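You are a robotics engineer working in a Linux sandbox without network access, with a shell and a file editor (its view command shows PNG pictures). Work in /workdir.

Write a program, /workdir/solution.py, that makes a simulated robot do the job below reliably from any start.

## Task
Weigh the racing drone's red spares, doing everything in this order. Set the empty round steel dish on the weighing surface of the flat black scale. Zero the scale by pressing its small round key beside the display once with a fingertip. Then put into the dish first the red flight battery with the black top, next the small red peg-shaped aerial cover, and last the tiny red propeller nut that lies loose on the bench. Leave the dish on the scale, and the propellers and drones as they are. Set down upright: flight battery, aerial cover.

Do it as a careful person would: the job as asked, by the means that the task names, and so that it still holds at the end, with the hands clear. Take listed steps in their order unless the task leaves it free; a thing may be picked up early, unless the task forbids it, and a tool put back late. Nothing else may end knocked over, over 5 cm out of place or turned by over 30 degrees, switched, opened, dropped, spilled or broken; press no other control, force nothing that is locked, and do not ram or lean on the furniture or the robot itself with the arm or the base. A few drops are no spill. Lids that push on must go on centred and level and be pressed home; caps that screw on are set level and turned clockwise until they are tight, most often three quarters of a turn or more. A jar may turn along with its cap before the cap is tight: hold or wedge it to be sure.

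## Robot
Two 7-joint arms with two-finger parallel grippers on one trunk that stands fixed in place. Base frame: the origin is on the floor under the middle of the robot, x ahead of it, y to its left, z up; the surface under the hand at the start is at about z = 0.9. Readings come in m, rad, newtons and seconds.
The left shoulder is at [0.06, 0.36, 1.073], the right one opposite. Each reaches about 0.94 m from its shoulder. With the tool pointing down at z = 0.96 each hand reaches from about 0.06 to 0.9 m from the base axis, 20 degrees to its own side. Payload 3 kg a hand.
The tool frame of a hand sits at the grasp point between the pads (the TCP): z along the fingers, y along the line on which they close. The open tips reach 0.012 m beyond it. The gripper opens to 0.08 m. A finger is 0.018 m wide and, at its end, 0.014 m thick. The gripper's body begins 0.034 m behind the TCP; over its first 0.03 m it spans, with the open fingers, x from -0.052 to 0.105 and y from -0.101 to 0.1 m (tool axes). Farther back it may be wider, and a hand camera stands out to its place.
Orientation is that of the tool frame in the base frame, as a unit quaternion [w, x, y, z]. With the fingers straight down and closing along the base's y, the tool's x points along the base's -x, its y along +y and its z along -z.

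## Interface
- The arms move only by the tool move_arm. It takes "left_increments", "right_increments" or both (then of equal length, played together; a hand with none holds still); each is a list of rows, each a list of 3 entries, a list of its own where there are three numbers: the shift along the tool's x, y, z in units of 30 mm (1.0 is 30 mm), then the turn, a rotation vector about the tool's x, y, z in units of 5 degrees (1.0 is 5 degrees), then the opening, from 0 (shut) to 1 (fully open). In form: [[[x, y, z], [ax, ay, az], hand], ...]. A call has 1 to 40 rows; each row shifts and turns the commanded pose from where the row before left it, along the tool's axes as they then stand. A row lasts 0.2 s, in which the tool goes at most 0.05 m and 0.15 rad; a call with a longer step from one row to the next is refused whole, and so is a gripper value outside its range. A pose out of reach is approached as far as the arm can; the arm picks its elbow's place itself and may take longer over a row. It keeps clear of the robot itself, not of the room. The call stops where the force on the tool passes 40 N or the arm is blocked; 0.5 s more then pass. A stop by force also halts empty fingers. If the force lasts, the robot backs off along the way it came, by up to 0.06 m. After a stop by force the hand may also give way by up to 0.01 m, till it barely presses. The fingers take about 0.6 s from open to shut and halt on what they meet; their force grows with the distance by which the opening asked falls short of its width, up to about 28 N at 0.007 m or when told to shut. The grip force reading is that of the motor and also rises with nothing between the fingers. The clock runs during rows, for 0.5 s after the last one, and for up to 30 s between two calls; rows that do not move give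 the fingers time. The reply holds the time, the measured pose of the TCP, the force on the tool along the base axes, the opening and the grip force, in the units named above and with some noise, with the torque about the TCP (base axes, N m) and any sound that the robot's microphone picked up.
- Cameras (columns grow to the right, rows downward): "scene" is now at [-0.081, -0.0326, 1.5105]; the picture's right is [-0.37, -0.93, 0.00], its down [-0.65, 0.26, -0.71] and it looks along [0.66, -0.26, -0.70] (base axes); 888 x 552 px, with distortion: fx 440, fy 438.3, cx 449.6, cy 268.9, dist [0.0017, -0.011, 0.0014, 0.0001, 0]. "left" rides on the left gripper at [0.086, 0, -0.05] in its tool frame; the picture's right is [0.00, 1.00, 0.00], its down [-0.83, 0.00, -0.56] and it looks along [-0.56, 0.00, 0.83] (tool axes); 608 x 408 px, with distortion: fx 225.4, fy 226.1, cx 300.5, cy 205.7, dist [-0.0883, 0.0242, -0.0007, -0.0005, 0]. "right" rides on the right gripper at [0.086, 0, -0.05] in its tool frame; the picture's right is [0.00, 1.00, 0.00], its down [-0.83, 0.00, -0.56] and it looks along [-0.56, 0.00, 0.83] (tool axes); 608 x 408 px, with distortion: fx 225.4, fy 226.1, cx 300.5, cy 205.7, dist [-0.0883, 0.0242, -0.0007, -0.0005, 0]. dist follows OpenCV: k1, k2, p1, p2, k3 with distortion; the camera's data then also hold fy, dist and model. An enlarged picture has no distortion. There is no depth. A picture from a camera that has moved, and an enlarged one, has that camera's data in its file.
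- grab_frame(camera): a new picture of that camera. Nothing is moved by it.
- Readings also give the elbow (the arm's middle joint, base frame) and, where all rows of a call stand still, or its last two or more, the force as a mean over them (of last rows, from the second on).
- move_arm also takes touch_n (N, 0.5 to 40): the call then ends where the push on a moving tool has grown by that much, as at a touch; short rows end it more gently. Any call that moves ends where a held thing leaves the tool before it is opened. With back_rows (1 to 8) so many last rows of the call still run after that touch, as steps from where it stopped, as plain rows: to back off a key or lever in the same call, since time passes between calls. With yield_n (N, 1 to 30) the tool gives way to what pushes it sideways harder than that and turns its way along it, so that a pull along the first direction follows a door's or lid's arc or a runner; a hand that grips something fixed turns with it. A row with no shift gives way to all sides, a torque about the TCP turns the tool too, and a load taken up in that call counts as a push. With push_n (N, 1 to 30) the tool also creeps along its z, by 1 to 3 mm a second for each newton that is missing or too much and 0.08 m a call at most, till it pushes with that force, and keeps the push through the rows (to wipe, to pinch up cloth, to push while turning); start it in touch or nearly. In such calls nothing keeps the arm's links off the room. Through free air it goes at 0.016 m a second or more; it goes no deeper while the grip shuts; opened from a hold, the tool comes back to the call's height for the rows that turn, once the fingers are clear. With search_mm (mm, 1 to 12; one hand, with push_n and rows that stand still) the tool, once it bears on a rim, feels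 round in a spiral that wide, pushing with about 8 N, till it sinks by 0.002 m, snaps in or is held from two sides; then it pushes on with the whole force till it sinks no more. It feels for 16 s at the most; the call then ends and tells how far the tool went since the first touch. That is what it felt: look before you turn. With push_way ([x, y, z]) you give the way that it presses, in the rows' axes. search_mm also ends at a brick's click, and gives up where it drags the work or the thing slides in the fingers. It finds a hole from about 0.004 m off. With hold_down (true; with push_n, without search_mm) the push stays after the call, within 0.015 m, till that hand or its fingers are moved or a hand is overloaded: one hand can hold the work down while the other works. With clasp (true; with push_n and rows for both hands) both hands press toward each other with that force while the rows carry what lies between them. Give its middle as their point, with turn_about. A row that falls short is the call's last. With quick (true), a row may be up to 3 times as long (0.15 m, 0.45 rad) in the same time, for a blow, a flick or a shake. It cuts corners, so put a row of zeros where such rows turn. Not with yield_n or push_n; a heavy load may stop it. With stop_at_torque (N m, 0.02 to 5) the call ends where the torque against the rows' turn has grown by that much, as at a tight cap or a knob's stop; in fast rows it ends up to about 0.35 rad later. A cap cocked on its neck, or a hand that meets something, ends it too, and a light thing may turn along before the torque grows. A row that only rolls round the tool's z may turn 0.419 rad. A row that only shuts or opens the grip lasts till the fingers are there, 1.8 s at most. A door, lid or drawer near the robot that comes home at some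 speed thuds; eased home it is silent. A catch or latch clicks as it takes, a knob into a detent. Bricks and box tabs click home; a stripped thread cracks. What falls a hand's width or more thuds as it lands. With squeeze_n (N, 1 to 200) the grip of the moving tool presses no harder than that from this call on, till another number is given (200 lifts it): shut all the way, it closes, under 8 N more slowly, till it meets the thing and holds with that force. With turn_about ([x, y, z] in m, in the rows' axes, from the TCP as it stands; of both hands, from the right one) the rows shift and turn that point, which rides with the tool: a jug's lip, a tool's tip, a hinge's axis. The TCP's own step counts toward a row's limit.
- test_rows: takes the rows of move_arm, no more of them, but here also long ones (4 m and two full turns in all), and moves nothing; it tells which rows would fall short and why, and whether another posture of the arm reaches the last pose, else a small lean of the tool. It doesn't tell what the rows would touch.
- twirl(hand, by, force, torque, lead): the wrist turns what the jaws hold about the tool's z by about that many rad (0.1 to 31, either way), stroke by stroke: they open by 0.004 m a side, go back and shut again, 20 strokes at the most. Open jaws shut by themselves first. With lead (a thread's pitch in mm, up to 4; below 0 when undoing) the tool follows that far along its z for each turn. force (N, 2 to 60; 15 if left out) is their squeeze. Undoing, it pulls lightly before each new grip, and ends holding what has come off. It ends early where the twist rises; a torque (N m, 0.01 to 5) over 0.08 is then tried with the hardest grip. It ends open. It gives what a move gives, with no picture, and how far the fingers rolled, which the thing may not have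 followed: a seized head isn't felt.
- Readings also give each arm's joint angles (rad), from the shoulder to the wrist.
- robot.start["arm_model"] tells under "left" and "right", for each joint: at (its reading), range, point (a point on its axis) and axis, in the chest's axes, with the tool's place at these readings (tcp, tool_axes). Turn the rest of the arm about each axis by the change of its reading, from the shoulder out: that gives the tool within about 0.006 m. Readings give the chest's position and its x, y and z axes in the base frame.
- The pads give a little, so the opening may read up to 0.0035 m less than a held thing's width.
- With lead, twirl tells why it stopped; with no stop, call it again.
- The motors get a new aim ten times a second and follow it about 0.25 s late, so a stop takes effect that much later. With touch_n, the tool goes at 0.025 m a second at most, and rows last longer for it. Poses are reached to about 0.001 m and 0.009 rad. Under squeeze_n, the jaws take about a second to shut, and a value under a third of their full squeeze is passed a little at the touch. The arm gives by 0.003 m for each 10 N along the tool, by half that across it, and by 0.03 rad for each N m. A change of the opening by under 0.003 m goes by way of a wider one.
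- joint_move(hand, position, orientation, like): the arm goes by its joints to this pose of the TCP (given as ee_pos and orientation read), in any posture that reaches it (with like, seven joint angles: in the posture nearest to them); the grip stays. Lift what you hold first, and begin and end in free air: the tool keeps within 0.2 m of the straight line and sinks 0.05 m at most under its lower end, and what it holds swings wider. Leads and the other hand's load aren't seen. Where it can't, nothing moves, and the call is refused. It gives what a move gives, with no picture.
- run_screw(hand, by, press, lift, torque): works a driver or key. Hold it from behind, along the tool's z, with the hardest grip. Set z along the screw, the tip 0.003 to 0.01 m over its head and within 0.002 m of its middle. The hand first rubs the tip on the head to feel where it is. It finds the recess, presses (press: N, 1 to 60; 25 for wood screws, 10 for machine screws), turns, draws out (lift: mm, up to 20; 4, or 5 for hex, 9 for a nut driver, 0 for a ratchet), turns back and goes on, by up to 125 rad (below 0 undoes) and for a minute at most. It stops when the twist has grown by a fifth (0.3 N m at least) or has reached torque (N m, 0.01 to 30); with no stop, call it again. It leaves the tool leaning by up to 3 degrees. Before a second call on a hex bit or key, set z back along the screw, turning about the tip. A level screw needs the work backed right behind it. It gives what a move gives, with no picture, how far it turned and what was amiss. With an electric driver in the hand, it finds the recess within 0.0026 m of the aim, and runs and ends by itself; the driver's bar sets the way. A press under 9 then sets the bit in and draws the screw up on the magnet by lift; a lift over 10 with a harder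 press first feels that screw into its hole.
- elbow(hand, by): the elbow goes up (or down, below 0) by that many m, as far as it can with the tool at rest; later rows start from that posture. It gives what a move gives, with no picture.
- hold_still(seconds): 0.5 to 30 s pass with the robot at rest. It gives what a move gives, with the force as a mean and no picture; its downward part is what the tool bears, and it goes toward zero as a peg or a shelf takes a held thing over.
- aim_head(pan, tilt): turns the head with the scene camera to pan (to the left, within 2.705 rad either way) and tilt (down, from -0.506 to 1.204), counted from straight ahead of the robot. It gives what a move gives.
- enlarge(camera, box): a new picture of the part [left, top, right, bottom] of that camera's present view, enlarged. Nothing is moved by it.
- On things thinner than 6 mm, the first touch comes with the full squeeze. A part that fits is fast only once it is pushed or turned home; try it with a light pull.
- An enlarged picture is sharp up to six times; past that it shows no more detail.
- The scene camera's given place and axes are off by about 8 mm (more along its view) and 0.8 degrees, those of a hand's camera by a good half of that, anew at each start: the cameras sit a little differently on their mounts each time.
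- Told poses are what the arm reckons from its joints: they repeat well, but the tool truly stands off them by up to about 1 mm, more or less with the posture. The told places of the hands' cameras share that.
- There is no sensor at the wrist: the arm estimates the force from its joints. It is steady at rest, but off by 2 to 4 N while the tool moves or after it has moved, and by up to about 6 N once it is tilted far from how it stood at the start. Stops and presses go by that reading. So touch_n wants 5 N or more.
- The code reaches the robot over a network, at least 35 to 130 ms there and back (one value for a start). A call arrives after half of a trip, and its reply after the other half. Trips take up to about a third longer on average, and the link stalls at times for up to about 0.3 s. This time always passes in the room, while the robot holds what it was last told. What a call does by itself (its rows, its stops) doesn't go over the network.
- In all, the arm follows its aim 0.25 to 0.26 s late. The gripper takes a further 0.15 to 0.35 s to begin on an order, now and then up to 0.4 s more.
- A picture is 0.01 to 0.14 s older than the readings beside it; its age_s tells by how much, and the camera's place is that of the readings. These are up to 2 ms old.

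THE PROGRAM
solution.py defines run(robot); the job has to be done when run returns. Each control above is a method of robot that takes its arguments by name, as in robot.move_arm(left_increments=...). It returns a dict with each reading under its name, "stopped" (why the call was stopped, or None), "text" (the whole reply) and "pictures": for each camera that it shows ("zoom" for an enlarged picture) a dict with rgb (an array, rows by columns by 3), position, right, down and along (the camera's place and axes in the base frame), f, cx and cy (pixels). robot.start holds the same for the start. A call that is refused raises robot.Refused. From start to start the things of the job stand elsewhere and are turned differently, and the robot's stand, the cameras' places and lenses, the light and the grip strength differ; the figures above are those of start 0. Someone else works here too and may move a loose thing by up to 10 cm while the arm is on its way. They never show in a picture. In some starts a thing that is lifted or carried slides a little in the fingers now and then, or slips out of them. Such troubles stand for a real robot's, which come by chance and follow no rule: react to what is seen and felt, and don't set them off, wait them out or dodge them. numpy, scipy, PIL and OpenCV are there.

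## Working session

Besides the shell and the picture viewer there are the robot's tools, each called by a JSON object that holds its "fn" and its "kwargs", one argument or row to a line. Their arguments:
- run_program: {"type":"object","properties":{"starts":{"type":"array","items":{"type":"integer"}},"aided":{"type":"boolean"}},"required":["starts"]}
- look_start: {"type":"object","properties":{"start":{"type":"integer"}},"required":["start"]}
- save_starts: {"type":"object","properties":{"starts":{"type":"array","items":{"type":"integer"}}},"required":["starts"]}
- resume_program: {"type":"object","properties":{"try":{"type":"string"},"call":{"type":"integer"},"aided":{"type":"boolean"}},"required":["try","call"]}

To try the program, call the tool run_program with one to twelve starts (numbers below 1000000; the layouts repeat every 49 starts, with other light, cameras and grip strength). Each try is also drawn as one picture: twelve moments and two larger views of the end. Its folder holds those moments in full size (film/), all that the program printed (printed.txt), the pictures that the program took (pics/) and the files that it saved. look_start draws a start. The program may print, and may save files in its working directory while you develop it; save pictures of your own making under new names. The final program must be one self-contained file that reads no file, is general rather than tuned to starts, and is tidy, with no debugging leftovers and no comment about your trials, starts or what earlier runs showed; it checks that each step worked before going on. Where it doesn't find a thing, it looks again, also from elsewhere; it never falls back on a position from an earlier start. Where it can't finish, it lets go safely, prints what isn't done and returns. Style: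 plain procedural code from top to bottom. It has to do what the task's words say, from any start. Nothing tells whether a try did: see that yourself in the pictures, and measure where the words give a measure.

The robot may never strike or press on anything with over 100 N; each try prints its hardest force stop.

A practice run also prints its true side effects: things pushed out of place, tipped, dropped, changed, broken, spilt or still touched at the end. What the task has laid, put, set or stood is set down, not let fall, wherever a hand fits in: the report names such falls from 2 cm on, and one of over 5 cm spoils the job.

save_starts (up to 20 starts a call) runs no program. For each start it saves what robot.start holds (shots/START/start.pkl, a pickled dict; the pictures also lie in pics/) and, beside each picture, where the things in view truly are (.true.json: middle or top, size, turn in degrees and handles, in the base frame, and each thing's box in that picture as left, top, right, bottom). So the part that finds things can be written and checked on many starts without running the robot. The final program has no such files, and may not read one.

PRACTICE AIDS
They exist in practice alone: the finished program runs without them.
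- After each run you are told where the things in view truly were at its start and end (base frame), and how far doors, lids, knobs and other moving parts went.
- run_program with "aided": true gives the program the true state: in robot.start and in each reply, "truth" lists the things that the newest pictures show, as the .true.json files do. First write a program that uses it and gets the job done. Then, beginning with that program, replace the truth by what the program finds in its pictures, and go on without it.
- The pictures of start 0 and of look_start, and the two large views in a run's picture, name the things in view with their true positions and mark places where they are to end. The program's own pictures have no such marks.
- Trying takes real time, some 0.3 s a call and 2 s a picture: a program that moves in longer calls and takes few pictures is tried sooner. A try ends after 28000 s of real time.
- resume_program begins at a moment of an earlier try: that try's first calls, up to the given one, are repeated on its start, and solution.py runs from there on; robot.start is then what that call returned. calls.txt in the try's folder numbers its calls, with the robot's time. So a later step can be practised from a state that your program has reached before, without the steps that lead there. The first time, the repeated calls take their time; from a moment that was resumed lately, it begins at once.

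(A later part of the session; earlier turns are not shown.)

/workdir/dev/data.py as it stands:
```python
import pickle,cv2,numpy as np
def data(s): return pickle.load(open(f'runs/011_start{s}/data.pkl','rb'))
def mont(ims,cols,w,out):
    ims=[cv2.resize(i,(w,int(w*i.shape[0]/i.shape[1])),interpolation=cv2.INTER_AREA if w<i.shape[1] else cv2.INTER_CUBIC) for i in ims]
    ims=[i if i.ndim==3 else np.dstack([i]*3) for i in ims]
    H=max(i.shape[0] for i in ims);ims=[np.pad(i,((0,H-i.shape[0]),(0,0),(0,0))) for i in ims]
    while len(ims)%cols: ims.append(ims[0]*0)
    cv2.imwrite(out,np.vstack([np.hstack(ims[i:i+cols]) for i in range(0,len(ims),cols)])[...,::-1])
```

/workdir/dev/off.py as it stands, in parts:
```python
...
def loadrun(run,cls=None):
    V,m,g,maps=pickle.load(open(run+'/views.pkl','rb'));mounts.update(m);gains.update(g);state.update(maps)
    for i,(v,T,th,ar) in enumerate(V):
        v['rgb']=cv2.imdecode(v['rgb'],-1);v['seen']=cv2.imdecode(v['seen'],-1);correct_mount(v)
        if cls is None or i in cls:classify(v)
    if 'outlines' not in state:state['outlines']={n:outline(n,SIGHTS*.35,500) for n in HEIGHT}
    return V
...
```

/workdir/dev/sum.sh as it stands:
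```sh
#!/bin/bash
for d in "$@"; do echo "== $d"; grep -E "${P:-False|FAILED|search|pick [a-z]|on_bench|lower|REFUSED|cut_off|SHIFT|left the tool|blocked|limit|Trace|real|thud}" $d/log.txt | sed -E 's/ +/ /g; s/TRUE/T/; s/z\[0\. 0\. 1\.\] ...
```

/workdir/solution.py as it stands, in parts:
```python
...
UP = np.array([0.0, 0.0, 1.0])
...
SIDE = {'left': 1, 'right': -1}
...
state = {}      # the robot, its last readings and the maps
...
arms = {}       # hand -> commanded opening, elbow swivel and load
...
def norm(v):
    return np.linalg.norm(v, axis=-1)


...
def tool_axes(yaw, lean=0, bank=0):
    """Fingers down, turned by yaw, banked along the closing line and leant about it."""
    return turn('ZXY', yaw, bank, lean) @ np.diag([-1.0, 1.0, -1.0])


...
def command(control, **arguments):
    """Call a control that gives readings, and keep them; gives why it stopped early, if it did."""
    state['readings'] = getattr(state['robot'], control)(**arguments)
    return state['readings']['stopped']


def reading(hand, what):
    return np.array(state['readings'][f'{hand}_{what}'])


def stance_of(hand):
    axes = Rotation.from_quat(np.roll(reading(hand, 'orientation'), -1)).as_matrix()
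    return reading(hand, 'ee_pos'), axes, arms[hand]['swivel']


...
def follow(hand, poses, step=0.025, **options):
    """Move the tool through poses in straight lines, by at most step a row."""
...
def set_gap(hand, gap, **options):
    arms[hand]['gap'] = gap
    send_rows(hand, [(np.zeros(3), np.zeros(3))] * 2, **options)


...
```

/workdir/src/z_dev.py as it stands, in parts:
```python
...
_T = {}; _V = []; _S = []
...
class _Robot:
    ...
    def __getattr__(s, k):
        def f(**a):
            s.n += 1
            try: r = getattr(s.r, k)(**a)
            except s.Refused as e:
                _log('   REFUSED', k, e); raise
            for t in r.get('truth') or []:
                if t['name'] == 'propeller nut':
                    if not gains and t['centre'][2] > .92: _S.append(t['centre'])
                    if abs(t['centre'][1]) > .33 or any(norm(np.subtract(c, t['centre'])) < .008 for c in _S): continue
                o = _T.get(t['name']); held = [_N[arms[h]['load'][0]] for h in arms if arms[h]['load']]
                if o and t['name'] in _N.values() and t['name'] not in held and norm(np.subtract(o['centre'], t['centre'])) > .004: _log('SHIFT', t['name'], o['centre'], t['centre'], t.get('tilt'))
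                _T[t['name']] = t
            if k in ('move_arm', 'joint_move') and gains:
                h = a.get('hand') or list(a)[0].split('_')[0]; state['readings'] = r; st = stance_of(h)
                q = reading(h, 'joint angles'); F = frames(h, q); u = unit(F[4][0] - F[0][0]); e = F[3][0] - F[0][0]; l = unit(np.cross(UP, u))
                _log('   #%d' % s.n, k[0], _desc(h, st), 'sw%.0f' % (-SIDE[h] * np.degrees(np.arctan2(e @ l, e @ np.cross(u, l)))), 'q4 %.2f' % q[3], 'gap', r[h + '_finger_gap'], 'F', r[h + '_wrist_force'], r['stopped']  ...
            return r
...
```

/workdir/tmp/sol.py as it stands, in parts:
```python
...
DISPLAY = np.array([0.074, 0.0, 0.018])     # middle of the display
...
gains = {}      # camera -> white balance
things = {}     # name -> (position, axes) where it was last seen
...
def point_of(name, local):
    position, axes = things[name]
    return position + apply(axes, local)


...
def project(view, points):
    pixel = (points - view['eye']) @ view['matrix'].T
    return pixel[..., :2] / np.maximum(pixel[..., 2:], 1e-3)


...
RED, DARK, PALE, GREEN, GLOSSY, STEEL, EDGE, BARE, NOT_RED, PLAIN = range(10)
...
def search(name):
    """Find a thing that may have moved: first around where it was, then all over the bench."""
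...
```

```bash
cd /workdir && python - <<'E'
s=open('src/z_dev.py').read()
a=s.index("            for t in r.get('truth') or []:");b=s.index("                o = _T.get(t['name'])")
s=s[:a]+'''            for t in r.get('truth') or []:
                if t['name'] == 'propeller nut':
                    c = t['centre']; near = any(arms[h]['load'] and arms[h]['load'][0] == 'nut' and norm(stance_of(h)[0] - c) < .03 for h in arms)
                    if not (near or c[2] < .925 or ('steel parts dish' in _T and norm(np.subtract(c, _T['steel parts dish']['centre'])) < .07)): continue
'''+s[b:]
open('src/z_dev.py','w').write(s)
E
grep -A6 "pick nut" runs/020_start15/log.txt | cut -c1-150
cat src/[a-y]_*.py > solution.py; cat >> solution.py <<'E'

def run(robot):
    state.update(robot=robot, readings=robot.start)
    arms.update({hand: {'gap': 0.026, 'swivel': 0.0, 'drift': 0.0, 'load': None, 'parked': True} for hand in SIDE})
    h='right';p=np.array([.477,-.076,.903])
    def nut(p):
        T=[t for t in robot.grab_frame(camera=h)['truth'] if t['name']=='propeller nut']
        t=min(T,key=lambda t:norm(t['centre']-p));return np.array(t['centre']),t['tilt']
    for lean,dz,sq in [(8,.0007,14),(8,.0017,14),(8,.0027,14),(8,.0007,200),(8,.0017,200),(8,.0017,7),(0,.0007,14),(0,.002,14),(0,.003,14),(0,.004,14),(0,.0007,200)]:
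        R=tool_axes(-40,lean)
        follow(h,[(p*[1,1,0]+UP*.95,R)]);p,_=nut(p)
        q=p*[1,1,0]+UP*.917
        follow(h,[(q,R)]);follow(h,[(q-UP*.009,R)],.001,touch_n=5);z0=stance_of(h)[0][2]
        follow(h,[(stance_of(h)[0]+UP*dz,R)]);set_gap(h,0,squeeze_n=sq);q=stance_of(h)[0];g=[float(reading(h,'finger_gap'))];f=reading(h,'gripper_force')
        follow(h,[(q+UP*.012,R)],.008);n0,t0=nut(q);g.append(float(reading(h,'finger_gap')))
        for k in range(2):
            follow(h,[(q+UP*(.012+.015*(i%2)),tool_axes(-40+12*(i%3-1),lean)) for i in range(19)],.018);g.append(float(reading(h,'finger_gap')))
        n1,t1=nut(q)
        print(lean,dz,sq,'touch %.4f grip %.4f'%(z0,q[2]),f,g,n0[2],t0,n1[2],t1)
        follow(h,[(q+UP*.001,R)],.004);set_gap(h,.026);p=n1
E
```

```text
  374 pick nut r [0.4779, -0.0751, 0.9141] y-33 l8 b0 s0 [180 262 230 172  97  55  12   6]
  374 route -> None level 1.032 corners 2 [179 261 241 170  97  81  46   8]
  381    #246 m r [0.4774, -0.0753, 0.9846] y-33 l8 b0 s0 sw-1 q4 2.28 gap 0.0263 F [-1.0, -1.7, -0.9] 
  381 travel -> ok
  382 snap -> view 64 right
  382 accept -> nut True 0.82 [ 0.478 -0.075  0.903] z[0. 0. 1.] yaw 0 TRUE [0.477, -0.076, 0.903] yaw -90.0 tilt 0 foot 0.9
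  385    #249 m r [0.4783, -0.0743, 0.9343] y-33 l8 b0 s0 sw-4 q4 2.31 gap 0.0263 F [-0.1, -0.7, 0.2] 
```

{"fn": "resume_program", "kwargs": {
  "try": "runs/020_start15",
  "call": 246,
  "aided": true
}}

```text
start 15: the program ran to its end; ended at 711 s after 159 calls; force stops 2, the hardest at 40 N; side effects: none; picture: runs/021_start15/film.png
truly, at the start (base frame, m): steel parts dish middle [0.47, -0.22, 0.921], turned -90.0 degrees; kitchen scale pan top [0.432, 0.06, 0.918], turned 90.0 degrees; kitchen scale tare button middle [0.524, 0.109, 0.919], slid to -0.0 (shut 0.0, open 0.002); flight battery middle [0.616, -0.175, 0.939], turned -89.0 degrees; dish top [0.47, -0.22, 0.914], turned -90.0 degrees; aerial cover middle [0.927, 0.024, 0.914], turned -90.0 degrees; propeller nut middle [0.477, -0.076, 0.903], turned -90.0 degrees; propeller nut middle [0.521, 0.202, 1.072], turned -90.0 degrees; research drone rear right motor middle [0.521, 0.202, 1.054], turned to -0.0 degrees (shut 0.0, open 360.0); propeller nut middle [0.599, -0.325, 0.993], turned -90.0 degrees; large clockwise propeller middle [0.617, -0.333, 0.986], turned -22.0 degrees; survey drone front left motor middle [0.599, -0.325, 0.976], turned to 0.0 degrees (shut 0.0, open 360.0); propeller nut middle [0.389, -0.342, 0.993], turned -90.0 degrees; propeller nut middle [0.755, 0.302, 1.07], turned -90.0 degrees; large anticlockwise propeller middle [0.372, -0.353, 0.986], turned -150.0 degrees; second research drone front right motor middle [0.755, 0.302, 1.052], turned to -0.0 degrees (shut 0.0, open 360.0)
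truly, at the end (base frame, m): steel parts dish middle [0.435, 0.058, 0.939], turned -67.0 degrees; kitchen scale tare button middle [0.523, 0.108, 0.919], slid to -0.0 (shut 0.0, open 0.002); flight battery middle [0.41, 0.048, 0.971], turned -55.0 degrees; aerial cover middle [0.442, 0.096, 0.946], turned -164.0 degrees; propeller nut middle [0.512, -0.036, 0.903], turned -103.0 degrees; medium clockwise propeller middle [0.606, -0.034, 0.904], turned 44.0 degrees; kitchen scale middle [0.449, 0.059, 0.909], turned 91.0 degrees; medium anticlockwise propeller middle [0.683, 0.064, 0.904], turned -105.0 degrees; propeller nut middle [0.737, -0.159, 0.936], turned -90.0 degrees; far racing drone front right motor middle [0.737, -0.159, 0.919], turned to -0.0 degrees (shut 0.0, open 360.0); research drone rear right motor middle [0.52, 0.202, 1.054], turned to -0.0 degrees (shut 0.0, open 360.0); propeller nut middle [0.481, 0.512, 1.072], turned -90.0 degrees; propeller nut middle [0.52, 0.202, 1.072], turned -90.0 degrees; propeller nut middle [0.788, 0.02, 0.936], turned -90.0 degrees; far racing drone front left motor middle [0.788, 0.02, 0.919], turned to -0.0 degrees (shut 0.0, open 360.0); research drone front left motor middle [0.481, 0.512, 1.054], turned to -0.0 degrees (shut 0.0, open 360.0)
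truly, parts that move: kitchen scale tare button slides from 0 (shut) to 2 (open) mm: -0 at the start, -0 to 2 on the way, -0 at the end; research drone rear right motor turns from 0 (shut) to 360 (open) degrees: -0 at the start, -0 to -0 on the way, -0 at the end; survey drone front left motor turns from 0 (shut) to 360 (open) degrees: 0 at the start, 0 to 0 on the way, 0 at the end; second research drone front right motor turns from 0 (shut) to 360 (open) degrees: -0 at the start, -23 to -0 on the way, -23 at the end; survey drone front right motor turns from 0 (shut) to 360 (open) degrees: 0 at the start, 0 to 0 on the way, 0 at the end; research drone front left motor turns from 0 (shut) to 360 (open) degrees: -0 at the start, -0 to -0 on the way, -0 at the end; research drone front right motor turns from 0 (shut) to 360 (open) degrees: -0 at the start, -0 to 13 on the way, 13 at the end; research drone rear left motor turns from 0 (shut) to 360 (open) degrees: -0 at the start, -0 to -0 on the way, -0 at the end
8 0.0007 14 touch 0.9135 grip 0.9147 24.9 [0.0084, 0.0084, 0.0084, 0.0084] 0.915 1 0.915 1
8 0.0017 14 touch 0.9132 grip 0.9145 14.4 [0.0087, 0.0087, 0.0087, 0.0011] 0.916 2 0.903 0
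8 0.0027 14 touch 0.9132 grip 0.9157 27.7 [0.0081, 0.0014, 0.0011, 0.0011] 0.903 0 0.903 0
8 0.0007 200 touch 0.9132 grip 0.9143 39.4 [0.0084, 0.0084, 0.0, 0.0] 0.915 3 0.903 0
8 0.0017 200 touch 0.9132 grip 0.9150 39.6 [0.0084, 0.0084, 0.0084, 0.0084] 0.916 3 0.916 4
8 0.0017 7 touch 0.9131 grip 0.9148 7.1 [0.009, 0.009, 0.009, 0.009] 0.915 2 0.916 1
0 0.0007 14 touch 0.9120 grip 0.9132 13.0 [0.0095, 0.0095, 0.0095, 0.0] 0.916 5 0.903 0
0 0.002 14 touch 0.9118 grip 0.9143 11.4 [0.009, 0.009, 0.0, 0.0] 0.916 1 0.903 0
0 0.003 14 touch 0.9122 grip 0.9153 26.8 [0.0084, 0.0084, 0.0084, 0.0] 0.916 1 0.903 0
0 0.004 14 touch 0.9297 grip 0.9324 7.2 [0.0, 0.0, 0.0, 0.0] 0.903 0 0.903 0
0 0.0007 200 touch 0.9294 grip 0.9291 30.6 [0.0, 0.0, 0.0, 0.0] 0.903 0 0.903 0
```

```bash
cd /workdir && cat > dev/x_nut.py <<'E'

def run(robot):
    state.update(robot=robot, readings=robot.start)
    arms.update({hand: {'gap': 0.026, 'swivel': 0.0, 'drift': 0.0, 'load': None, 'parked': True} for hand in SIDE})
    h='right';p=np.array([.477,-.076,.903]);home=np.array([.47,-.14,0])
    def nut(p):
        T=[t for t in robot.grab_frame(camera=h)['truth'] if t['name']=='propeller nut']
        t=min(T,key=lambda t:norm(t['centre']-p));return np.array(t['centre']),(t['tilt'],int(t['yaw']+40)%60)
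    for lean,dz,sq in CASES:
        R=tool_axes(-40,lean)
        follow(h,[(p*[1,1,0]+UP*.95,R)]);p,y=nut(p)
        q=p*[1,1,0]+UP*.917
        follow(h,[(q,R)]);follow(h,[(q-UP*.009,R)],.001,touch_n=5);z0=stance_of(h)[0][2]
        if dz:follow(h,[(stance_of(h)[0]+UP*dz,R)])
        set_gap(h,0,squeeze_n=sq);q=stance_of(h)[0];g=[float(reading(h,'finger_gap'))];f=reading(h,'gripper_force')
        follow(h,[(q+UP*.008,R)],.008);n0,t0=nut(q);d0=stance_of(h)[0][2]-n0[2];q=home+UP*q[2]
        for k in range(3):
            follow(h,[(q+UP*(.008+.012*(i%2)),tool_axes(-40+12*(i%3-1),lean)) for i in range(19)],.018);g.append(float(reading(h,'finger_gap')))
            if g[-1]<.003:break
        n1,t1=nut(q)
        print(lean,dz,sq,y[1],'%.4f %.4f'%(z0,q[2]),f,[round(x*1e4) for x in g],'%.1f'%(1e3*d0),t0,'%.1f'%(1e3*(stance_of(h)[0][2]-n1[2])),t1[0])
        follow(h,[(q+UP*.001,R)],.004);set_gap(h,.026);p=n1
E
cat src/[a-y]_*.py dev/x_nut.py > solution.py; echo "CASES=[(l,d,s) for _ in range(2) for s in (3,6) for l,d in ((8,0),(0,0),(8,.0015))]+[(8,0,14),(0,0,14),(8,0,200),(0,0,200)]" >> solution.py
```

```text
(no output)
```

{"fn": "resume_program", "kwargs": {
  "try": "runs/020_start15",
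  "call": 246,
  "aided": true
}}

```text
start 15: the program ran to its end; ended at 836 s after 214 calls; force stops 0; side effects: none; picture: runs/022_start15/film.png
truly, at the start (base frame, m): steel parts dish middle [0.47, -0.22, 0.921], turned -90.0 degrees; kitchen scale pan top [0.432, 0.06, 0.918], turned 90.0 degrees; kitchen scale tare button middle [0.524, 0.109, 0.919], slid to -0.0 (shut 0.0, open 0.002); flight battery middle [0.616, -0.175, 0.939], turned -89.0 degrees; dish top [0.47, -0.22, 0.914], turned -90.0 degrees; aerial cover middle [0.927, 0.024, 0.914], turned -90.0 degrees; propeller nut middle [0.477, -0.076, 0.903], turned -90.0 degrees; propeller nut middle [0.521, 0.202, 1.072], turned -90.0 degrees; research drone rear right motor middle [0.521, 0.202, 1.054], turned to -0.0 degrees (shut 0.0, open 360.0); propeller nut middle [0.599, -0.325, 0.993], turned -90.0 degrees; large clockwise propeller middle [0.617, -0.333, 0.986], turned -22.0 degrees; survey drone front left motor middle [0.599, -0.325, 0.976], turned to 0.0 degrees (shut 0.0, open 360.0); propeller nut middle [0.389, -0.342, 0.993], turned -90.0 degrees; propeller nut middle [0.755, 0.302, 1.07], turned -90.0 degrees; large anticlockwise propeller middle [0.372, -0.353, 0.986], turned -150.0 degrees; second research drone front right motor middle [0.755, 0.302, 1.052], turned to -0.0 degrees (shut 0.0, open 360.0)
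truly, at the end (base frame, m): steel parts dish middle [0.435, 0.06, 0.939], turned -67.0 degrees; kitchen scale pan top [0.432, 0.06, 0.918], turned 90.0 degrees; kitchen scale tare button middle [0.524, 0.109, 0.919], slid to -0.0 (shut 0.0, open 0.002); flight battery middle [0.413, 0.043, 0.971], turned -65.0 degrees; dish top [0.435, 0.06, 0.932], turned -67.0 degrees; aerial cover middle [0.443, 0.097, 0.946], turned -165.0 degrees; propeller nut middle [0.47, -0.139, 0.903], turned -95.0 degrees; medium clockwise propeller middle [0.606, -0.034, 0.904], turned 44.0 degrees; kitchen scale middle [0.45, 0.06, 0.909], turned 90.0 degrees; survey drone front right motor middle [0.389, -0.342, 0.976], turned to 0.0 degrees (shut 0.0, open 360.0); large anticlockwise propeller middle [0.372, -0.353, 0.986], turned -150.0 degrees; propeller nut middle [0.389, -0.342, 0.993], turned -90.0 degrees; large clockwise propeller middle [0.617, -0.333, 0.986], turned -22.0 degrees; propeller nut middle [0.481, 0.512, 1.072], turned -90.0 degrees; research drone front left motor middle [0.481, 0.512, 1.054], turned to -0.0 degrees (shut 0.0, open 360.0); medium anticlockwise propeller middle [0.683, 0.064, 0.904], turned -105.0 degrees
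truly, parts that move: kitchen scale tare button slides from 0 (shut) to 2 (open) mm: -0 at the start, -0 to -0 on the way, -0 at the end; research drone rear right motor turns from 0 (shut) to 360 (open) degrees: -0 at the start, -0 to -0 on the way, -0 at the end; survey drone front left motor turns from 0 (shut) to 360 (open) degrees: 0 at the start, 0 to 0 on the way, 0 at the end; second research drone front right motor turns from 0 (shut) to 360 (open) degrees: -0 at the start, -0 to -0 on the way, -0 at the end; far racing drone front right motor turns from 0 (shut) to 360 (open) degrees: -0 at the start, -0 to -0 on the way, -0 at the end; survey drone front right motor turns from 0 (shut) to 360 (open) degrees: 0 at the start, 0 to 0 on the way, 0 at the end; research drone front left motor turns from 0 (shut) to 360 (open) degrees: -0 at the start, -0 to -0 on the way, -0 at the end
8 0 3 10 0.9133 0.9133 20.5 [92, 92, 92, 92] 9.9 (1, 0) 9.1 2
0 0 3 0 0.9121 0.9121 19.7 [95, 95, 95, 95] 8.8 (0, 59) 8.4 0
8 0.0015 3 59 0.9133 0.9142 25.5 [87, 0] 10.0 (2, 0) 29.5 0
8 0 6 52 0.9133 0.9134 6.2 [95, 95, 95, 0] 8.5 (7, 58) 17.9 0
0 0 6 15 0.9122 0.9122 8.1 [95, 95, 95, 95] 7.9 (5, 59) 8.9 6
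8 0.0015 6 59 0.9132 0.9147 14.7 [87, 0] 10.9 (2, 59) 28.0 0
8 0 3 54 0.9133 0.9138 4.2 [95, 0] 10.4 (0, 0) 19.6 0
0 0 3 3 0.9120 0.9121 14.3 [95, 95, 95, 95] 8.9 (2, 2) 8.3 2
8 0.0015 3 1 0.9132 0.9148 4.9 [90, 78, 0] 10.6 (0, 0) 19.3 0
8 0 6 54 0.9131 0.9132 13.9 [95, 0] 9.3 (1, 0) 19.7 0
0 0 6 5 0.9121 0.9121 8.5 [109, 109, 0] 8.7 (0, 42) 26.1 0
8 0.0015 6 40 0.9133 0.9147 26.7 [84, 0] 10.8 (1, 59) 27.4 0
8 0 14 56 0.9132 0.9133 13.4 [95, 0] 9.3 (1, 58) 19.6 0
0 0 14 6 0.9121 0.9123 14.2 [95, 20] 8.1 (2, 58) 23.3 0
8 0 200 8 0.9133 0.9133 39.4 [90, 0] 9.1 (6, 58) 23.7 0
0 0 200 0 0.9121 0.9121 38.9 [90, 0] 7.9 (0, 0) 27.4 0
```

```bash
cd /workdir && cat > dev/x_nut2.py <<'E'

def run(robot):
    state.update(robot=robot, readings=robot.start)
    arms.update({hand: {'gap': 0.026, 'swivel': 0.0, 'drift': 0.0, 'load': None, 'parked': True} for hand in SIDE})
    h='right';p=np.array([.477,-.076,.903]);rows=[]
    def nut(p):
        r=robot.enlarge(camera=h,box=[255,270,345,360]) if arms[h]['gap']==0 else robot.grab_frame(camera=h)
        if arms[h]['gap']==0:rows[-1].append(cv2.resize(r['pictures']['zoom']['rgb'],(150,150),interpolation=3))
        T=[t for t in r['truth'] if t['name']=='propeller nut']
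        if not T:T=[t for t in robot.grab_frame(camera=h)['truth'] if t['name']=='propeller nut']
        t=min(T,key=lambda t:norm(t['centre']-p));return np.array(t['centre']),t['tilt']
    for lean,dz,sq in CASES:
        R=tool_axes(-40,lean);rows.append([])
        follow(h,[(p*[1,1,0]+UP*.95,R)]);p,y=nut(p)
        q=p*[1,1,0]+UP*.917
        follow(h,[(q,R)]);follow(h,[(q-UP*.009,R)],.001,touch_n=5)
        set_gap(h,0,squeeze_n=sq);q=stance_of(h)[0];out=''
        follow(h,[(q+UP*.012,R)],.008)
        for kind in '-hhttrrww':
            if kind=='h':command('hold_still',seconds=8)
            if kind=='t':follow(h,[(q+UP*.012+[0,-.06*(i%2),0],R) for i in range(1,9)],.018)
            if kind=='r':follow(h,[(q+UP*.012,tool_axes(-40+30*(i%2),lean)) for i in range(1,9)],.018)
            if kind=='w':follow(h,[(q+UP*(.012+.012*(i%2)),R) for i in range(39)],.018)
            n,t=nut(q);s=stance_of(h);out+=' %s%d%s%d'%(kind,reading(h,'finger_gap')*1e4,str(np.round((n-s[0])@s[1]*1e3).astype(int)[[0,2]]),t)
            if reading(h,'finger_gap')<.003:break
        print(lean,sq,out)
        follow(h,[(q+UP*.001,R)],.004);set_gap(h,.026);p=n
    cv2.imwrite('strip.png',np.vstack([np.hstack(r+[r[0]*0]*(9-len(r))) for r in rows])[...,::-1])
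E
cat src/[a-y]_*.py dev/x_nut2.py > solution.py; echo "CASES=[(0,0,200),(0,0,14),(0,0,3),(8,0,200),(8,0,6)]" >> solution.py
```

```text
(no output)
```

{"fn": "resume_program", "kwargs": {
  "try": "runs/020_start15",
  "call": 246,
  "aided": true
}}

```text
start 15: the program ran to its end; ended at 616 s after 91 calls; force stops 1, the hardest at 46 N; side effects: survey quad was pushed out of place; picture: runs/023_start15/film.png
truly, at the start (base frame, m): steel parts dish middle [0.47, -0.22, 0.921], turned -90.0 degrees; kitchen scale pan top [0.432, 0.06, 0.918], turned 90.0 degrees; kitchen scale tare button middle [0.524, 0.109, 0.919], slid to -0.0 (shut 0.0, open 0.002); flight battery middle [0.616, -0.175, 0.939], turned -89.0 degrees; dish top [0.47, -0.22, 0.914], turned -90.0 degrees; aerial cover middle [0.927, 0.024, 0.914], turned -90.0 degrees; propeller nut middle [0.477, -0.076, 0.903], turned -90.0 degrees; propeller nut middle [0.521, 0.202, 1.072], turned -90.0 degrees; research drone rear right motor middle [0.521, 0.202, 1.054], turned to -0.0 degrees (shut 0.0, open 360.0); propeller nut middle [0.599, -0.325, 0.993], turned -90.0 degrees; large clockwise propeller middle [0.617, -0.333, 0.986], turned -22.0 degrees; survey drone front left motor middle [0.599, -0.325, 0.976], turned to 0.0 degrees (shut 0.0, open 360.0); propeller nut middle [0.389, -0.342, 0.993], turned -90.0 degrees; propeller nut middle [0.755, 0.302, 1.07], turned -90.0 degrees; large anticlockwise propeller middle [0.372, -0.353, 0.986], turned -150.0 degrees; second research drone front right motor middle [0.755, 0.302, 1.052], turned to -0.0 degrees (shut 0.0, open 360.0)
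truly, at the end (base frame, m): steel parts dish middle [0.424, 0.063, 0.939], turned -72.0 degrees; kitchen scale pan top [0.432, 0.06, 0.918], turned 90.0 degrees; kitchen scale tare button middle [0.524, 0.109, 0.919], slid to -0.0 (shut 0.0, open 0.002); flight battery middle [0.404, 0.046, 0.971], turned -69.0 degrees; dish top [0.424, 0.063, 0.932], turned -72.0 degrees; aerial cover middle [0.436, 0.099, 0.946], turned -169.0 degrees; survey drone front right motor middle [0.333, -0.514, 0.976], turned to 35.5 degrees (shut 0.0, open 360.0); large anticlockwise propeller middle [0.341, -0.532, 0.986], turned -69.0 degrees; survey drone front left motor middle [0.467, -0.352, 0.976], turned to 0.0 degrees (shut 0.0, open 360.0); large clockwise propeller middle [0.486, -0.345, 0.986], turned 24.0 degrees; propeller nut middle [0.467, -0.352, 0.993], turned -44.0 degrees; survey drone middle [0.515, -0.522, 1.004], turned -44.0 degrees; survey drone battery middle [0.435, -0.646, 0.918], turned -94.0 degrees; propeller nut middle [0.481, 0.512, 1.072], turned -90.0 degrees; research drone front left motor middle [0.481, 0.512, 1.054], turned to -0.0 degrees (shut 0.0, open 360.0); payload computer middle [0.629, -0.568, 0.92], turned -92.0 degrees
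truly, parts that move: kitchen scale tare button slides from 0 (shut) to 2 (open) mm: -0 at the start, -0 to -0 on the way, -0 at the end; research drone rear right motor turns from 0 (shut) to 360 (open) degrees: -0 at the start, -0 to -0 on the way, -0 at the end; survey drone front left motor turns from 0 (shut) to 360 (open) degrees: 0 at the start, 0 to 0.1 on the way, 0 at the end; second research drone front right motor turns from 0 (shut) to 360 (open) degrees: -0 at the start, -0 to -0 on the way, -0 at the end; far racing drone front right motor turns from 0 (shut) to 360 (open) degrees: -0 at the start, -0 to -0 on the way, -0 at the end; survey drone front right motor turns from 0 (shut) to 360 (open) degrees: 0 at the start, 0 to 39.9 on the way, 35.5 at the end; research drone front left motor turns from 0 (shut) to 360 (open) degrees: -0 at the start, -0 to -0 on the way, -0 at the end
0 200  -90[1 8]6 h90[1 8]6 h90[1 8]6 t90[1 8]6 t90[1 8]6 r90[1 8]6 r0[ 1 20]99
0 14  -104[2 7]99 h104[2 8]99 h104[2 8]99 t104[2 8]99 t104[2 8]99 r104[1 8]99 r104[2 8]99 w104[2 8]99 w104[2 8]99
0 3  -112[0 7]99 h112[0 7]99 h112[0 7]99 t112[0 7]100 t112[0 7]100 r112[0 7]100 r0[ 4 20]99
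8 200  -90[-2  7]97 h90[-2  7]97 h90[-2  7]97 t0[-97 -82]0
8 6  -0[-29 -43]0
```

```bash
cd /workdir && for s in 3 10; do grep -A3 "pick nut" runs/015_start$s/log.txt | cut -c1-110; done; sed -i 's/p=np.array(\[.477,-.076,.903\]);home=np.array(\[.47,-.14,0\])/p=stance_of(h)[0]*[1,1,0]+UP*.903;home=p*[1,1,0]+[-.007,-.064,0]/; s/        R=tool_axes(-40,lean)$/        R=tool_axes(-40,lean)\n        if p[2]>.91:break/' dev/x_nut.py; cat src/[a-y]_*.py dev/x_nut.py > solution.py; echo "CASES=[(8,0,14),(0,0,14),(8,0,200),(0,0,200),(8,.0015,6),(8,0,6),(0,0,6),(8,0,3)]" >> solution.py
```

```text
  302 pick nut r [0.4764, -0.0268, 0.9141] y-29 l8 b0 s0 [178 259 206 153  97  55  13   6]
  302 route -> None level 1.032 corners 2 [177 262 221 203 153  88  41   7]
  311    #203 m r [0.4773, -0.0264, 0.9845] y-29 l8 b-0 s0 sw-1 q4 2.17 gap 0.0264 F [0.7, 1.4, 0.1] 
  311 travel -> ok
  286 pick nut r [0.3778, -0.0742, 0.9141] y-30 l8 b0 s0 [119 216 216 160  97  54  13   6]
  286 route -> None level 1.034 corners 2 [115 216 217 198 139  76  38  10]
  294    #193 m r [0.3775, -0.0746, 0.9841] y-30 l8 b0 s0 sw-2 q4 2.54 gap 0.0265 F [-0.4, -0.4, 0.2] 
  294 travel -> ok
```

View /workdir/runs/023_start15/strip.png

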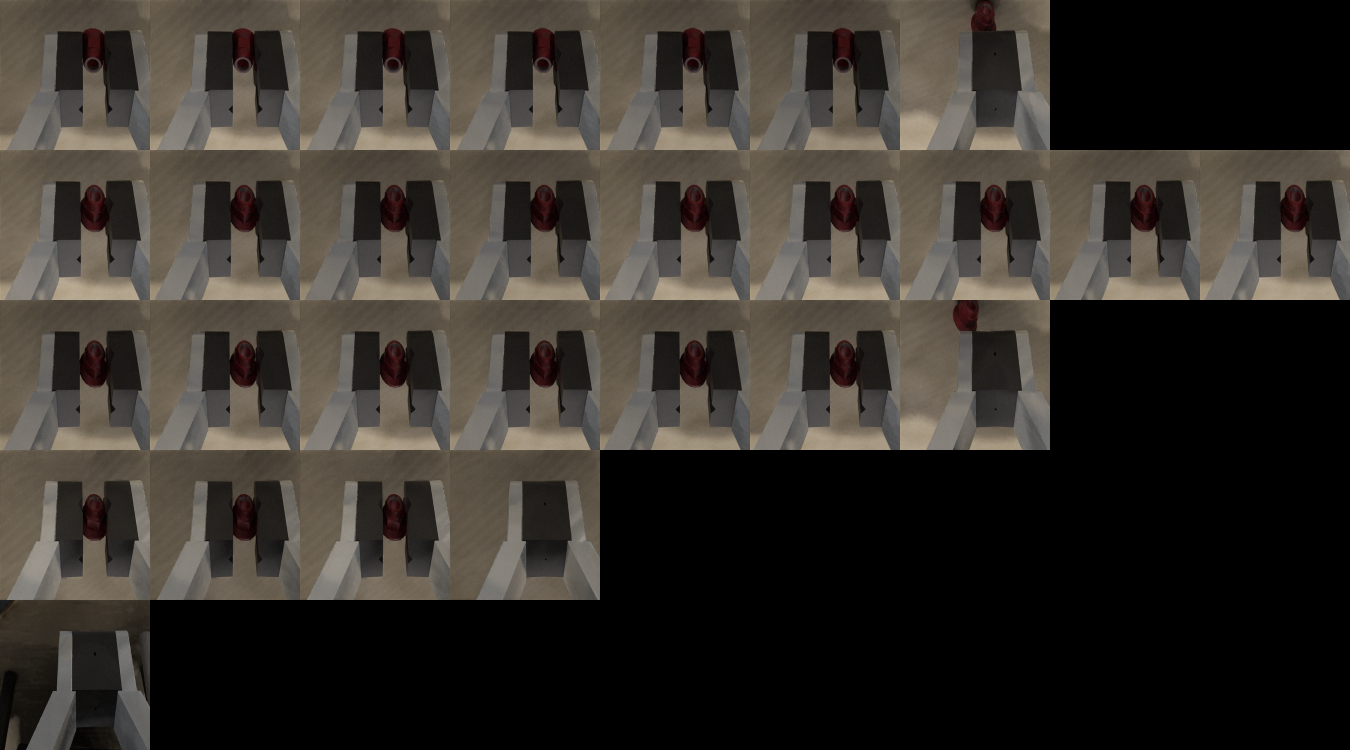

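{"fn": "resume_program", "kwargs": {
  "try": "runs/015_start3",
  "call": 203,
  "aided": true
}}

```text
start 3: the program ran to its end; ended at 354 s after 16 calls; force stops 0; side effects: none; picture: runs/024_start3/film.png
truly, at the start (base frame, m): steel parts dish middle [0.419, -0.131, 0.921], turned 171.0 degrees; kitchen scale pan top [0.432, 0.11, 0.918], turned 90.0 degrees; kitchen scale tare button middle [0.524, 0.158, 0.919], slid to -0.0 (shut 0.0, open 0.002); flight battery middle [0.653, -0.2, 0.939], turned 148.0 degrees; dish top [0.419, -0.131, 0.914], turned 171.0 degrees; aerial cover middle [0.927, 0.073, 0.914], turned -90.0 degrees; propeller nut middle [0.477, -0.026, 0.903], turned -90.0 degrees; propeller nut middle [0.521, 0.251, 1.072], turned -90.0 degrees; research drone rear right motor middle [0.521, 0.251, 1.054], turned to -0.0 degrees (shut 0.0, open 360.0); propeller nut middle [0.598, -0.275, 0.993], turned -90.0 degrees; large clockwise propeller middle [0.616, -0.283, 0.986], turned -22.0 degrees; survey drone front left motor middle [0.598, -0.275, 0.976], turned to 0.0 degrees (shut 0.0, open 360.0); propeller nut middle [0.389, -0.293, 0.993], turned -90.0 degrees; large anticlockwise propeller middle [0.372, -0.303, 0.986], turned -150.0 degrees; survey drone front right motor middle [0.389, -0.293, 0.976], turned to 0.0 degrees (shut 0.0, open 360.0); propeller nut middle [0.755, 0.352, 1.07], turned -90.0 degrees
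truly, at the end (base frame, m): steel parts dish middle [0.431, 0.109, 0.939], turned -163.0 degrees; kitchen scale pan top [0.432, 0.11, 0.918], turned 90.0 degrees; kitchen scale tare button middle [0.524, 0.158, 0.919], slid to -0.0 (shut 0.0, open 0.002); flight battery middle [0.417, 0.085, 0.971], turned -178.0 degrees; dish top [0.431, 0.109, 0.932], turned -163.0 degrees; aerial cover middle [0.413, 0.141, 0.946], turned -81.0 degrees; propeller nut middle [0.471, -0.09, 0.903], turned -101.0 degrees; medium clockwise propeller middle [0.606, 0.016, 0.904], turned 44.0 degrees; kitchen scale middle [0.45, 0.11, 0.909], turned 90.0 degrees; survey drone front right motor middle [0.389, -0.293, 0.976], turned to 0.0 degrees (shut 0.0, open 360.0); large anticlockwise propeller middle [0.372, -0.303, 0.986], turned -150.0 degrees; propeller nut middle [0.389, -0.293, 0.993], turned -90.0 degrees; survey drone front left motor middle [0.598, -0.275, 0.976], turned to 0.0 degrees (shut 0.0, open 360.0); large clockwise propeller middle [0.616, -0.283, 0.986], turned -22.0 degrees; propeller nut middle [0.598, -0.275, 0.993], turned -90.0 degrees; far racing drone front right motor middle [0.737, -0.109, 0.919], turned to -0.0 degrees (shut 0.0, open 360.0)
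truly, parts that move: kitchen scale tare button slides from 0 (shut) to 2 (open) mm: -0 at the start, -0 to 1.4 on the way, -0 at the end; research drone rear right motor turns from 0 (shut) to 360 (open) degrees: -0 at the start, -0 to -0 on the way, -0 at the end; survey drone front left motor turns from 0 (shut) to 360 (open) degrees: 0 at the start, 0 to 0 on the way, 0 at the end; survey drone front right motor turns from 0 (shut) to 360 (open) degrees: 0 at the start, 0 to 0 on the way, 0 at the end; research drone front left motor turns from 0 (shut) to 360 (open) degrees: -0 at the start, -0 to -0 on the way, -0 at the end; research drone front right motor turns from 0 (shut) to 360 (open) degrees: -0 at the start, -0 to -0 on the way, -0 at the end; research drone rear left motor turns from 0 (shut) to 360 (open) degrees: -0 at the start, -0 to -0 on the way, -0 at the end; second research drone front right motor turns from 0 (shut) to 360 (open) degrees: -0 at the start, -0 to -0 on the way, -0 at the end
8 0 14 10 0.9131 0.9132 15.9 [92, 92, 92, 92] 9.0 (1, 59) 9.2 1
```

```bash
cd /workdir && sed -i 's/if p\[2\]>.91:break/if p[2]>.93:break/' dev/x_nut.py solution.py
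```

```text
(no output)
```

{"fn": "resume_program", "kwargs": {
  "try": "runs/015_start3",
  "call": 203,
  "aided": true
}}

```text
start 3: the program ran to its end; ended at 657 s after 129 calls; force stops 0; side effects: none; picture: runs/025_start3/film.png
truly, at the start (base frame, m): steel parts dish middle [0.419, -0.131, 0.921], turned 171.0 degrees; kitchen scale pan top [0.432, 0.11, 0.918], turned 90.0 degrees; kitchen scale tare button middle [0.524, 0.158, 0.919], slid to -0.0 (shut 0.0, open 0.002); flight battery middle [0.653, -0.2, 0.939], turned 148.0 degrees; dish top [0.419, -0.131, 0.914], turned 171.0 degrees; aerial cover middle [0.927, 0.073, 0.914], turned -90.0 degrees; propeller nut middle [0.477, -0.026, 0.903], turned -90.0 degrees; propeller nut middle [0.521, 0.251, 1.072], turned -90.0 degrees; research drone rear right motor middle [0.521, 0.251, 1.054], turned to -0.0 degrees (shut 0.0, open 360.0); propeller nut middle [0.598, -0.275, 0.993], turned -90.0 degrees; large clockwise propeller middle [0.616, -0.283, 0.986], turned -22.0 degrees; survey drone front left motor middle [0.598, -0.275, 0.976], turned to 0.0 degrees (shut 0.0, open 360.0); propeller nut middle [0.389, -0.293, 0.993], turned -90.0 degrees; large anticlockwise propeller middle [0.372, -0.303, 0.986], turned -150.0 degrees; survey drone front right motor middle [0.389, -0.293, 0.976], turned to 0.0 degrees (shut 0.0, open 360.0); propeller nut middle [0.755, 0.352, 1.07], turned -90.0 degrees
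truly, at the end (base frame, m): steel parts dish middle [0.431, 0.109, 0.939], turned -163.0 degrees; kitchen scale pan top [0.432, 0.11, 0.918], turned 90.0 degrees; kitchen scale tare button middle [0.524, 0.158, 0.919], slid to -0.0 (shut 0.0, open 0.002); flight battery middle [0.417, 0.085, 0.971], turned -178.0 degrees; dish top [0.431, 0.109, 0.932], turned -163.0 degrees; aerial cover middle [0.413, 0.141, 0.946], turned -81.0 degrees; propeller nut middle [0.471, -0.09, 0.903], turned -100.0 degrees; medium clockwise propeller middle [0.606, 0.016, 0.904], turned 44.0 degrees; kitchen scale middle [0.45, 0.11, 0.909], turned 90.0 degrees; survey drone front right motor middle [0.389, -0.293, 0.976], turned to 0.0 degrees (shut 0.0, open 360.0); large anticlockwise propeller middle [0.372, -0.303, 0.986], turned -150.0 degrees; propeller nut middle [0.389, -0.293, 0.993], turned -90.0 degrees; survey drone front left motor middle [0.598, -0.275, 0.976], turned to 0.0 degrees (shut 0.0, open 360.0); large clockwise propeller middle [0.616, -0.283, 0.986], turned -22.0 degrees; far racing drone front right motor middle [0.737, -0.109, 0.919], turned to -0.0 degrees (shut 0.0, open 360.0); propeller nut middle [0.48, 0.562, 1.072], turned -90.0 degrees
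truly, parts that move: kitchen scale tare button slides from 0 (shut) to 2 (open) mm: -0 at the start, -0 to -0 on the way, -0 at the end; research drone rear right motor turns from 0 (shut) to 360 (open) degrees: -0 at the start, -0 to -0 on the way, -0 at the end; survey drone front left motor turns from 0 (shut) to 360 (open) degrees: 0 at the start, 0 to 0 on the way, 0 at the end; survey drone front right motor turns from 0 (shut) to 360 (open) degrees: 0 at the start, 0 to 0 on the way, 0 at the end; far racing drone front right motor turns from 0 (shut) to 360 (open) degrees: -0 at the start, -0 to -0 on the way, -0 at the end
8 0 14 10 0.9131 0.9131 15.6 [96, 96, 96, 96] 8.2 (1, 2) 7.8 1
0 0 14 1 0.9119 0.9119 12.5 [96, 96, 96, 96] 8.7 (1, 0) 8.2 1
8 0 200 0 0.9132 0.9132 25.8 [88, 88, 88, 88] 9.9 (0, 0) 9.8 0
0 0 200 0 0.9122 0.9122 25.7 [92, 92, 92, 92] 8.2 (3, 1) 8.6 3
8 0.0015 6 0 0.9132 0.9140 5.8 [92, 92, 92, 92] 10.7 (2, 0) 10.4 2
8 0 6 0 0.9131 0.9132 7.2 [96, 96, 96, 96] 9.3 (3, 0) 9.1 3
0 0 6 0 0.9123 0.9123 11.0 [96, 96, 96, 96] 8.2 (1, 0) 8.8 1
8 0 3 0 0.9133 0.9133 8.8 [96, 96, 96, 96] 9.5 (1, 59) 9.4 1
```

```bash
cd /workdir && P='HELD|read_display|press_key|left the tool' dev/sum.sh runs/020_start{15,35,4,12}; grep -B3 -A22 "search scale" runs/020_start15/log.txt | grep -vE "snap|SHIFT|route|travel -> ok" | sed -E 's/ +/ /g; s/\(the readings.*//; s/s0 sw-?[0-9]* q4 [0-9.]*//' | cut -c1-150
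```

```text
== runs/020_start15
 176 HELD cover [ 0.693 -0.08 0.941] T [0.692, -0.081, 0.94] yaw -150.0 tilt 0 foot 0.925
 217 HELD dish [0.436 0.061 0.963] T [0.435, 0.059, 0.958] yaw -67.0 tilt 2 foot 0.933
 231 read_display -> None 0.11
 286 press_key -> True
 292 read_display -> 0.029500000000000002 0.16
 314 HELD battery [0.412 0.042 0.994] T [0.413, 0.042, 0.997] yaw -65.0 tilt 0 foot 0.957
 364 HELD cover [0.442 0.098 0.971] T [0.442, 0.098, 0.972] yaw -165.0 tilt 1 foot 0.957
 399 HELD nut [0.474 0.063 0.96 ] T [0.474, 0.063, 0.96] yaw -78.0 tilt 0 foot 0.957
== runs/020_start35
 140 HELD dish [0.434 0.011 0.963] T [0.432, 0.008, 0.962] yaw -60.0 tilt 2 foot 0.938
 156 read_display -> 0.0495 0.32
 166 press_key -> True
 172 read_display -> 0.029500000000000002 0.35
 194 HELD battery [ 0.411 -0.009 0.995] T [0.412, -0.013, 0.998] yaw -151.0 tilt 0 foot 0.958
 242 HELD cover [ 0.464 -0.013 0.971] T [0.463, -0.013, 0.971] yaw 29.0 tilt 7 foot 0.954
 272 #192 m r [0.4727, -0.0792, 1.0429] y-27 l3 b3 s0 sw0 q4 2.29 gap 0.0 F [0.2, 0.8, -0.6] stopped in row 17 (right hand): the held thing left the tool
 318 #214 m r [0.4394, 0.0119, 1.0436] y66 l4 b-3 s0 sw-0 q4 2.13 gap 0.0 F [0.5, 0.9, -1.0] stopped in row 34 (right hand): the held thing left the tool
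== runs/020_start4
 148 HELD dish [0.334 0.06 0.962] T [0.336, 0.064, 0.962] yaw -65.0 tilt 1 foot 0.939
 165 read_display -> 0.049 0.27
 176 press_key -> True
 181 read_display -> 0.029 0.35
 203 #130 m r [0.531, -0.2547, 1.0703] y-22 l8 b-0 s0 sw35 q4 2.16 gap 0.0 F [-0.2, 0.1, 0.6] stopped in row 7 (right hand): the held thing left the tool
 243 HELD battery [0.317 0.034 0.993] T [0.312, 0.036, 0.995] yaw 114.0 tilt 0 foot 0.956
 290 HELD cover [0.314 0.093 0.972] T [0.314, 0.092, 0.969] yaw -149.0 tilt 5 foot 0.954
 331 HELD nut [0.37 0.062 0.96 ] T [0.371, 0.061, 0.96] yaw -13.0 tilt 1 foot 0.957
== runs/020_start12
 147 HELD dish [0.431 0.061 0.963] T [0.427, 0.061, 0.962] yaw -69.0 tilt 1 foot 0.939
 164 read_display -> None 0.14
 225 HELD dish [0.459 0.013 0.965] T [0.456, 0.016, 0.962] yaw -73.0 tilt 2 foot 0.938
 239 read_display -> None 0.12
 375 HELD dish [0.442 0.054 0.964] T [0.438, 0.058, 0.962] yaw -68.0 tilt 1 foot 0.939
 389 read_display -> None 0.13
 484 press_key -> True
 490 read_display -> 0.0305 0.23
 512 HELD battery [0.417 0.032 0.994] T [0.417, 0.032, 0.997] yaw -122.0 tilt 0 foot 0.957
 920 HELD cover [0.474 0.04 0.971] T [0.475, 0.04, 0.971] yaw 134.0 tilt 1 foot 0.956
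 966 HELD nut [0.434 0.09 0.96 ] T [0.338, 0.295, 1.072] yaw -26.0 tilt 0 foot 1.068
 231 read_display -> None 0.11
 231 search scale
 234 #169 m r [0.4354, 0.062, 1.0198] y180 l15 b0  gap 0.0263 F [1.1, 0.0, 0.1] 
 240 #172 m r [0.4588, 0.0816, 1.0194] y80 l15 b0  gap 0.0263 F [2.2, -1.5, -1.5] 
 244 #175 m r [0.4751, 0.0611, 1.0192] y-0 l15 b-0  gap 0.0263 F [-0.1, 1.3, -0.9] 
 245 accept -> scale False 0.45 [0.453 0.06 0.909] z[0. 0. 1.] yaw 1 TRUE [0.45, 0.06, 0.909] yaw 90.0 tilt 0 foot 0.9
 254 #179 m r [0.381, 0.1429, 1.0193] y-160 l15 b0  gap 0.0263 F [0.7, -1.5, 0.5] 
 257 #182 m r [0.3845, 0.1371, 1.0196] y-140 l15 b0  gap 0.0263 F [0.2, -1.0, -0.9] 
```

```bash
cd /workdir; grep -B1 "read_display" runs/020_start{15,12,35}/log.txt | grep -E "snap" | cut -c1-80; cat > dev/d1.py <<'E'
from off import *
import re
ims=[]
for r in sys.argv[1:]:
    L=open(f'runs/{r}/log.txt').read().split('\n')
    ids=[int(re.search(r'view (\d+)',L[i-1])[1]) for i,l in enumerate(L) if 'read_display' in l]
    V=loadrun('runs/'+r,ids)
    for i in (ids[0],ids[-1]):
        v=V[i][0];things.update(V[i][2]);u=project(v,point_of('scale',DISPLAY)).astype(int)
        a=cv2.getRectSubPix(v['rgb'],(110,110),tuple(map(float,u)));b=cv2.getRectSubPix(v['classes'][...,GREEN].copy(),(110,110),tuple(map(float,u)))
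        print(r,i,v['colour'][u[1]-8:u[1]+8,u[0]-8:u[0]+8].reshape(-1,3).max(0),gains[v['camera']])
        ims.append(cv2.resize(np.vstack([a,np.dstack([b]*3)]),None,fx=2,fy=2))
cv2.imwrite('tmp/a.png',np.hstack(ims)[...,::-1])
E
python dev/d1.py 020_start15 020_start12 020_start35
```

```text
runs/020_start15/log.txt-  231 snap -> view 40 right
runs/020_start15/log.txt-  292 snap -> view 49 right
runs/020_start12/log.txt-  164 snap -> view 35 right
runs/020_start12/log.txt-  239 snap -> view 49 right
runs/020_start12/log.txt-  389 snap -> view 75 right
runs/020_start12/log.txt-  490 snap -> view 92 right
runs/020_start35/log.txt-  156 snap -> view 35 right
runs/020_start35/log.txt-  172 snap -> view 36 right
020_start15 40 [85.656 92.571 84.324] [1.004 1.    1.   ]
020_start15 49 [83.537 90.734 80.644] [1.004 1.    1.   ]
020_start12 35 [110.325 115.576 108.298] [0.99  1.    1.014]
020_start12 92 [88.326 94.073 85.632] [0.99  1.    1.014]
020_start35 35 [102.442 110.411 100.79 ] [0.977 1.    1.035]
020_start35 36 [ 93.358 100.267  93.194] [0.977 1.    1.035]
```

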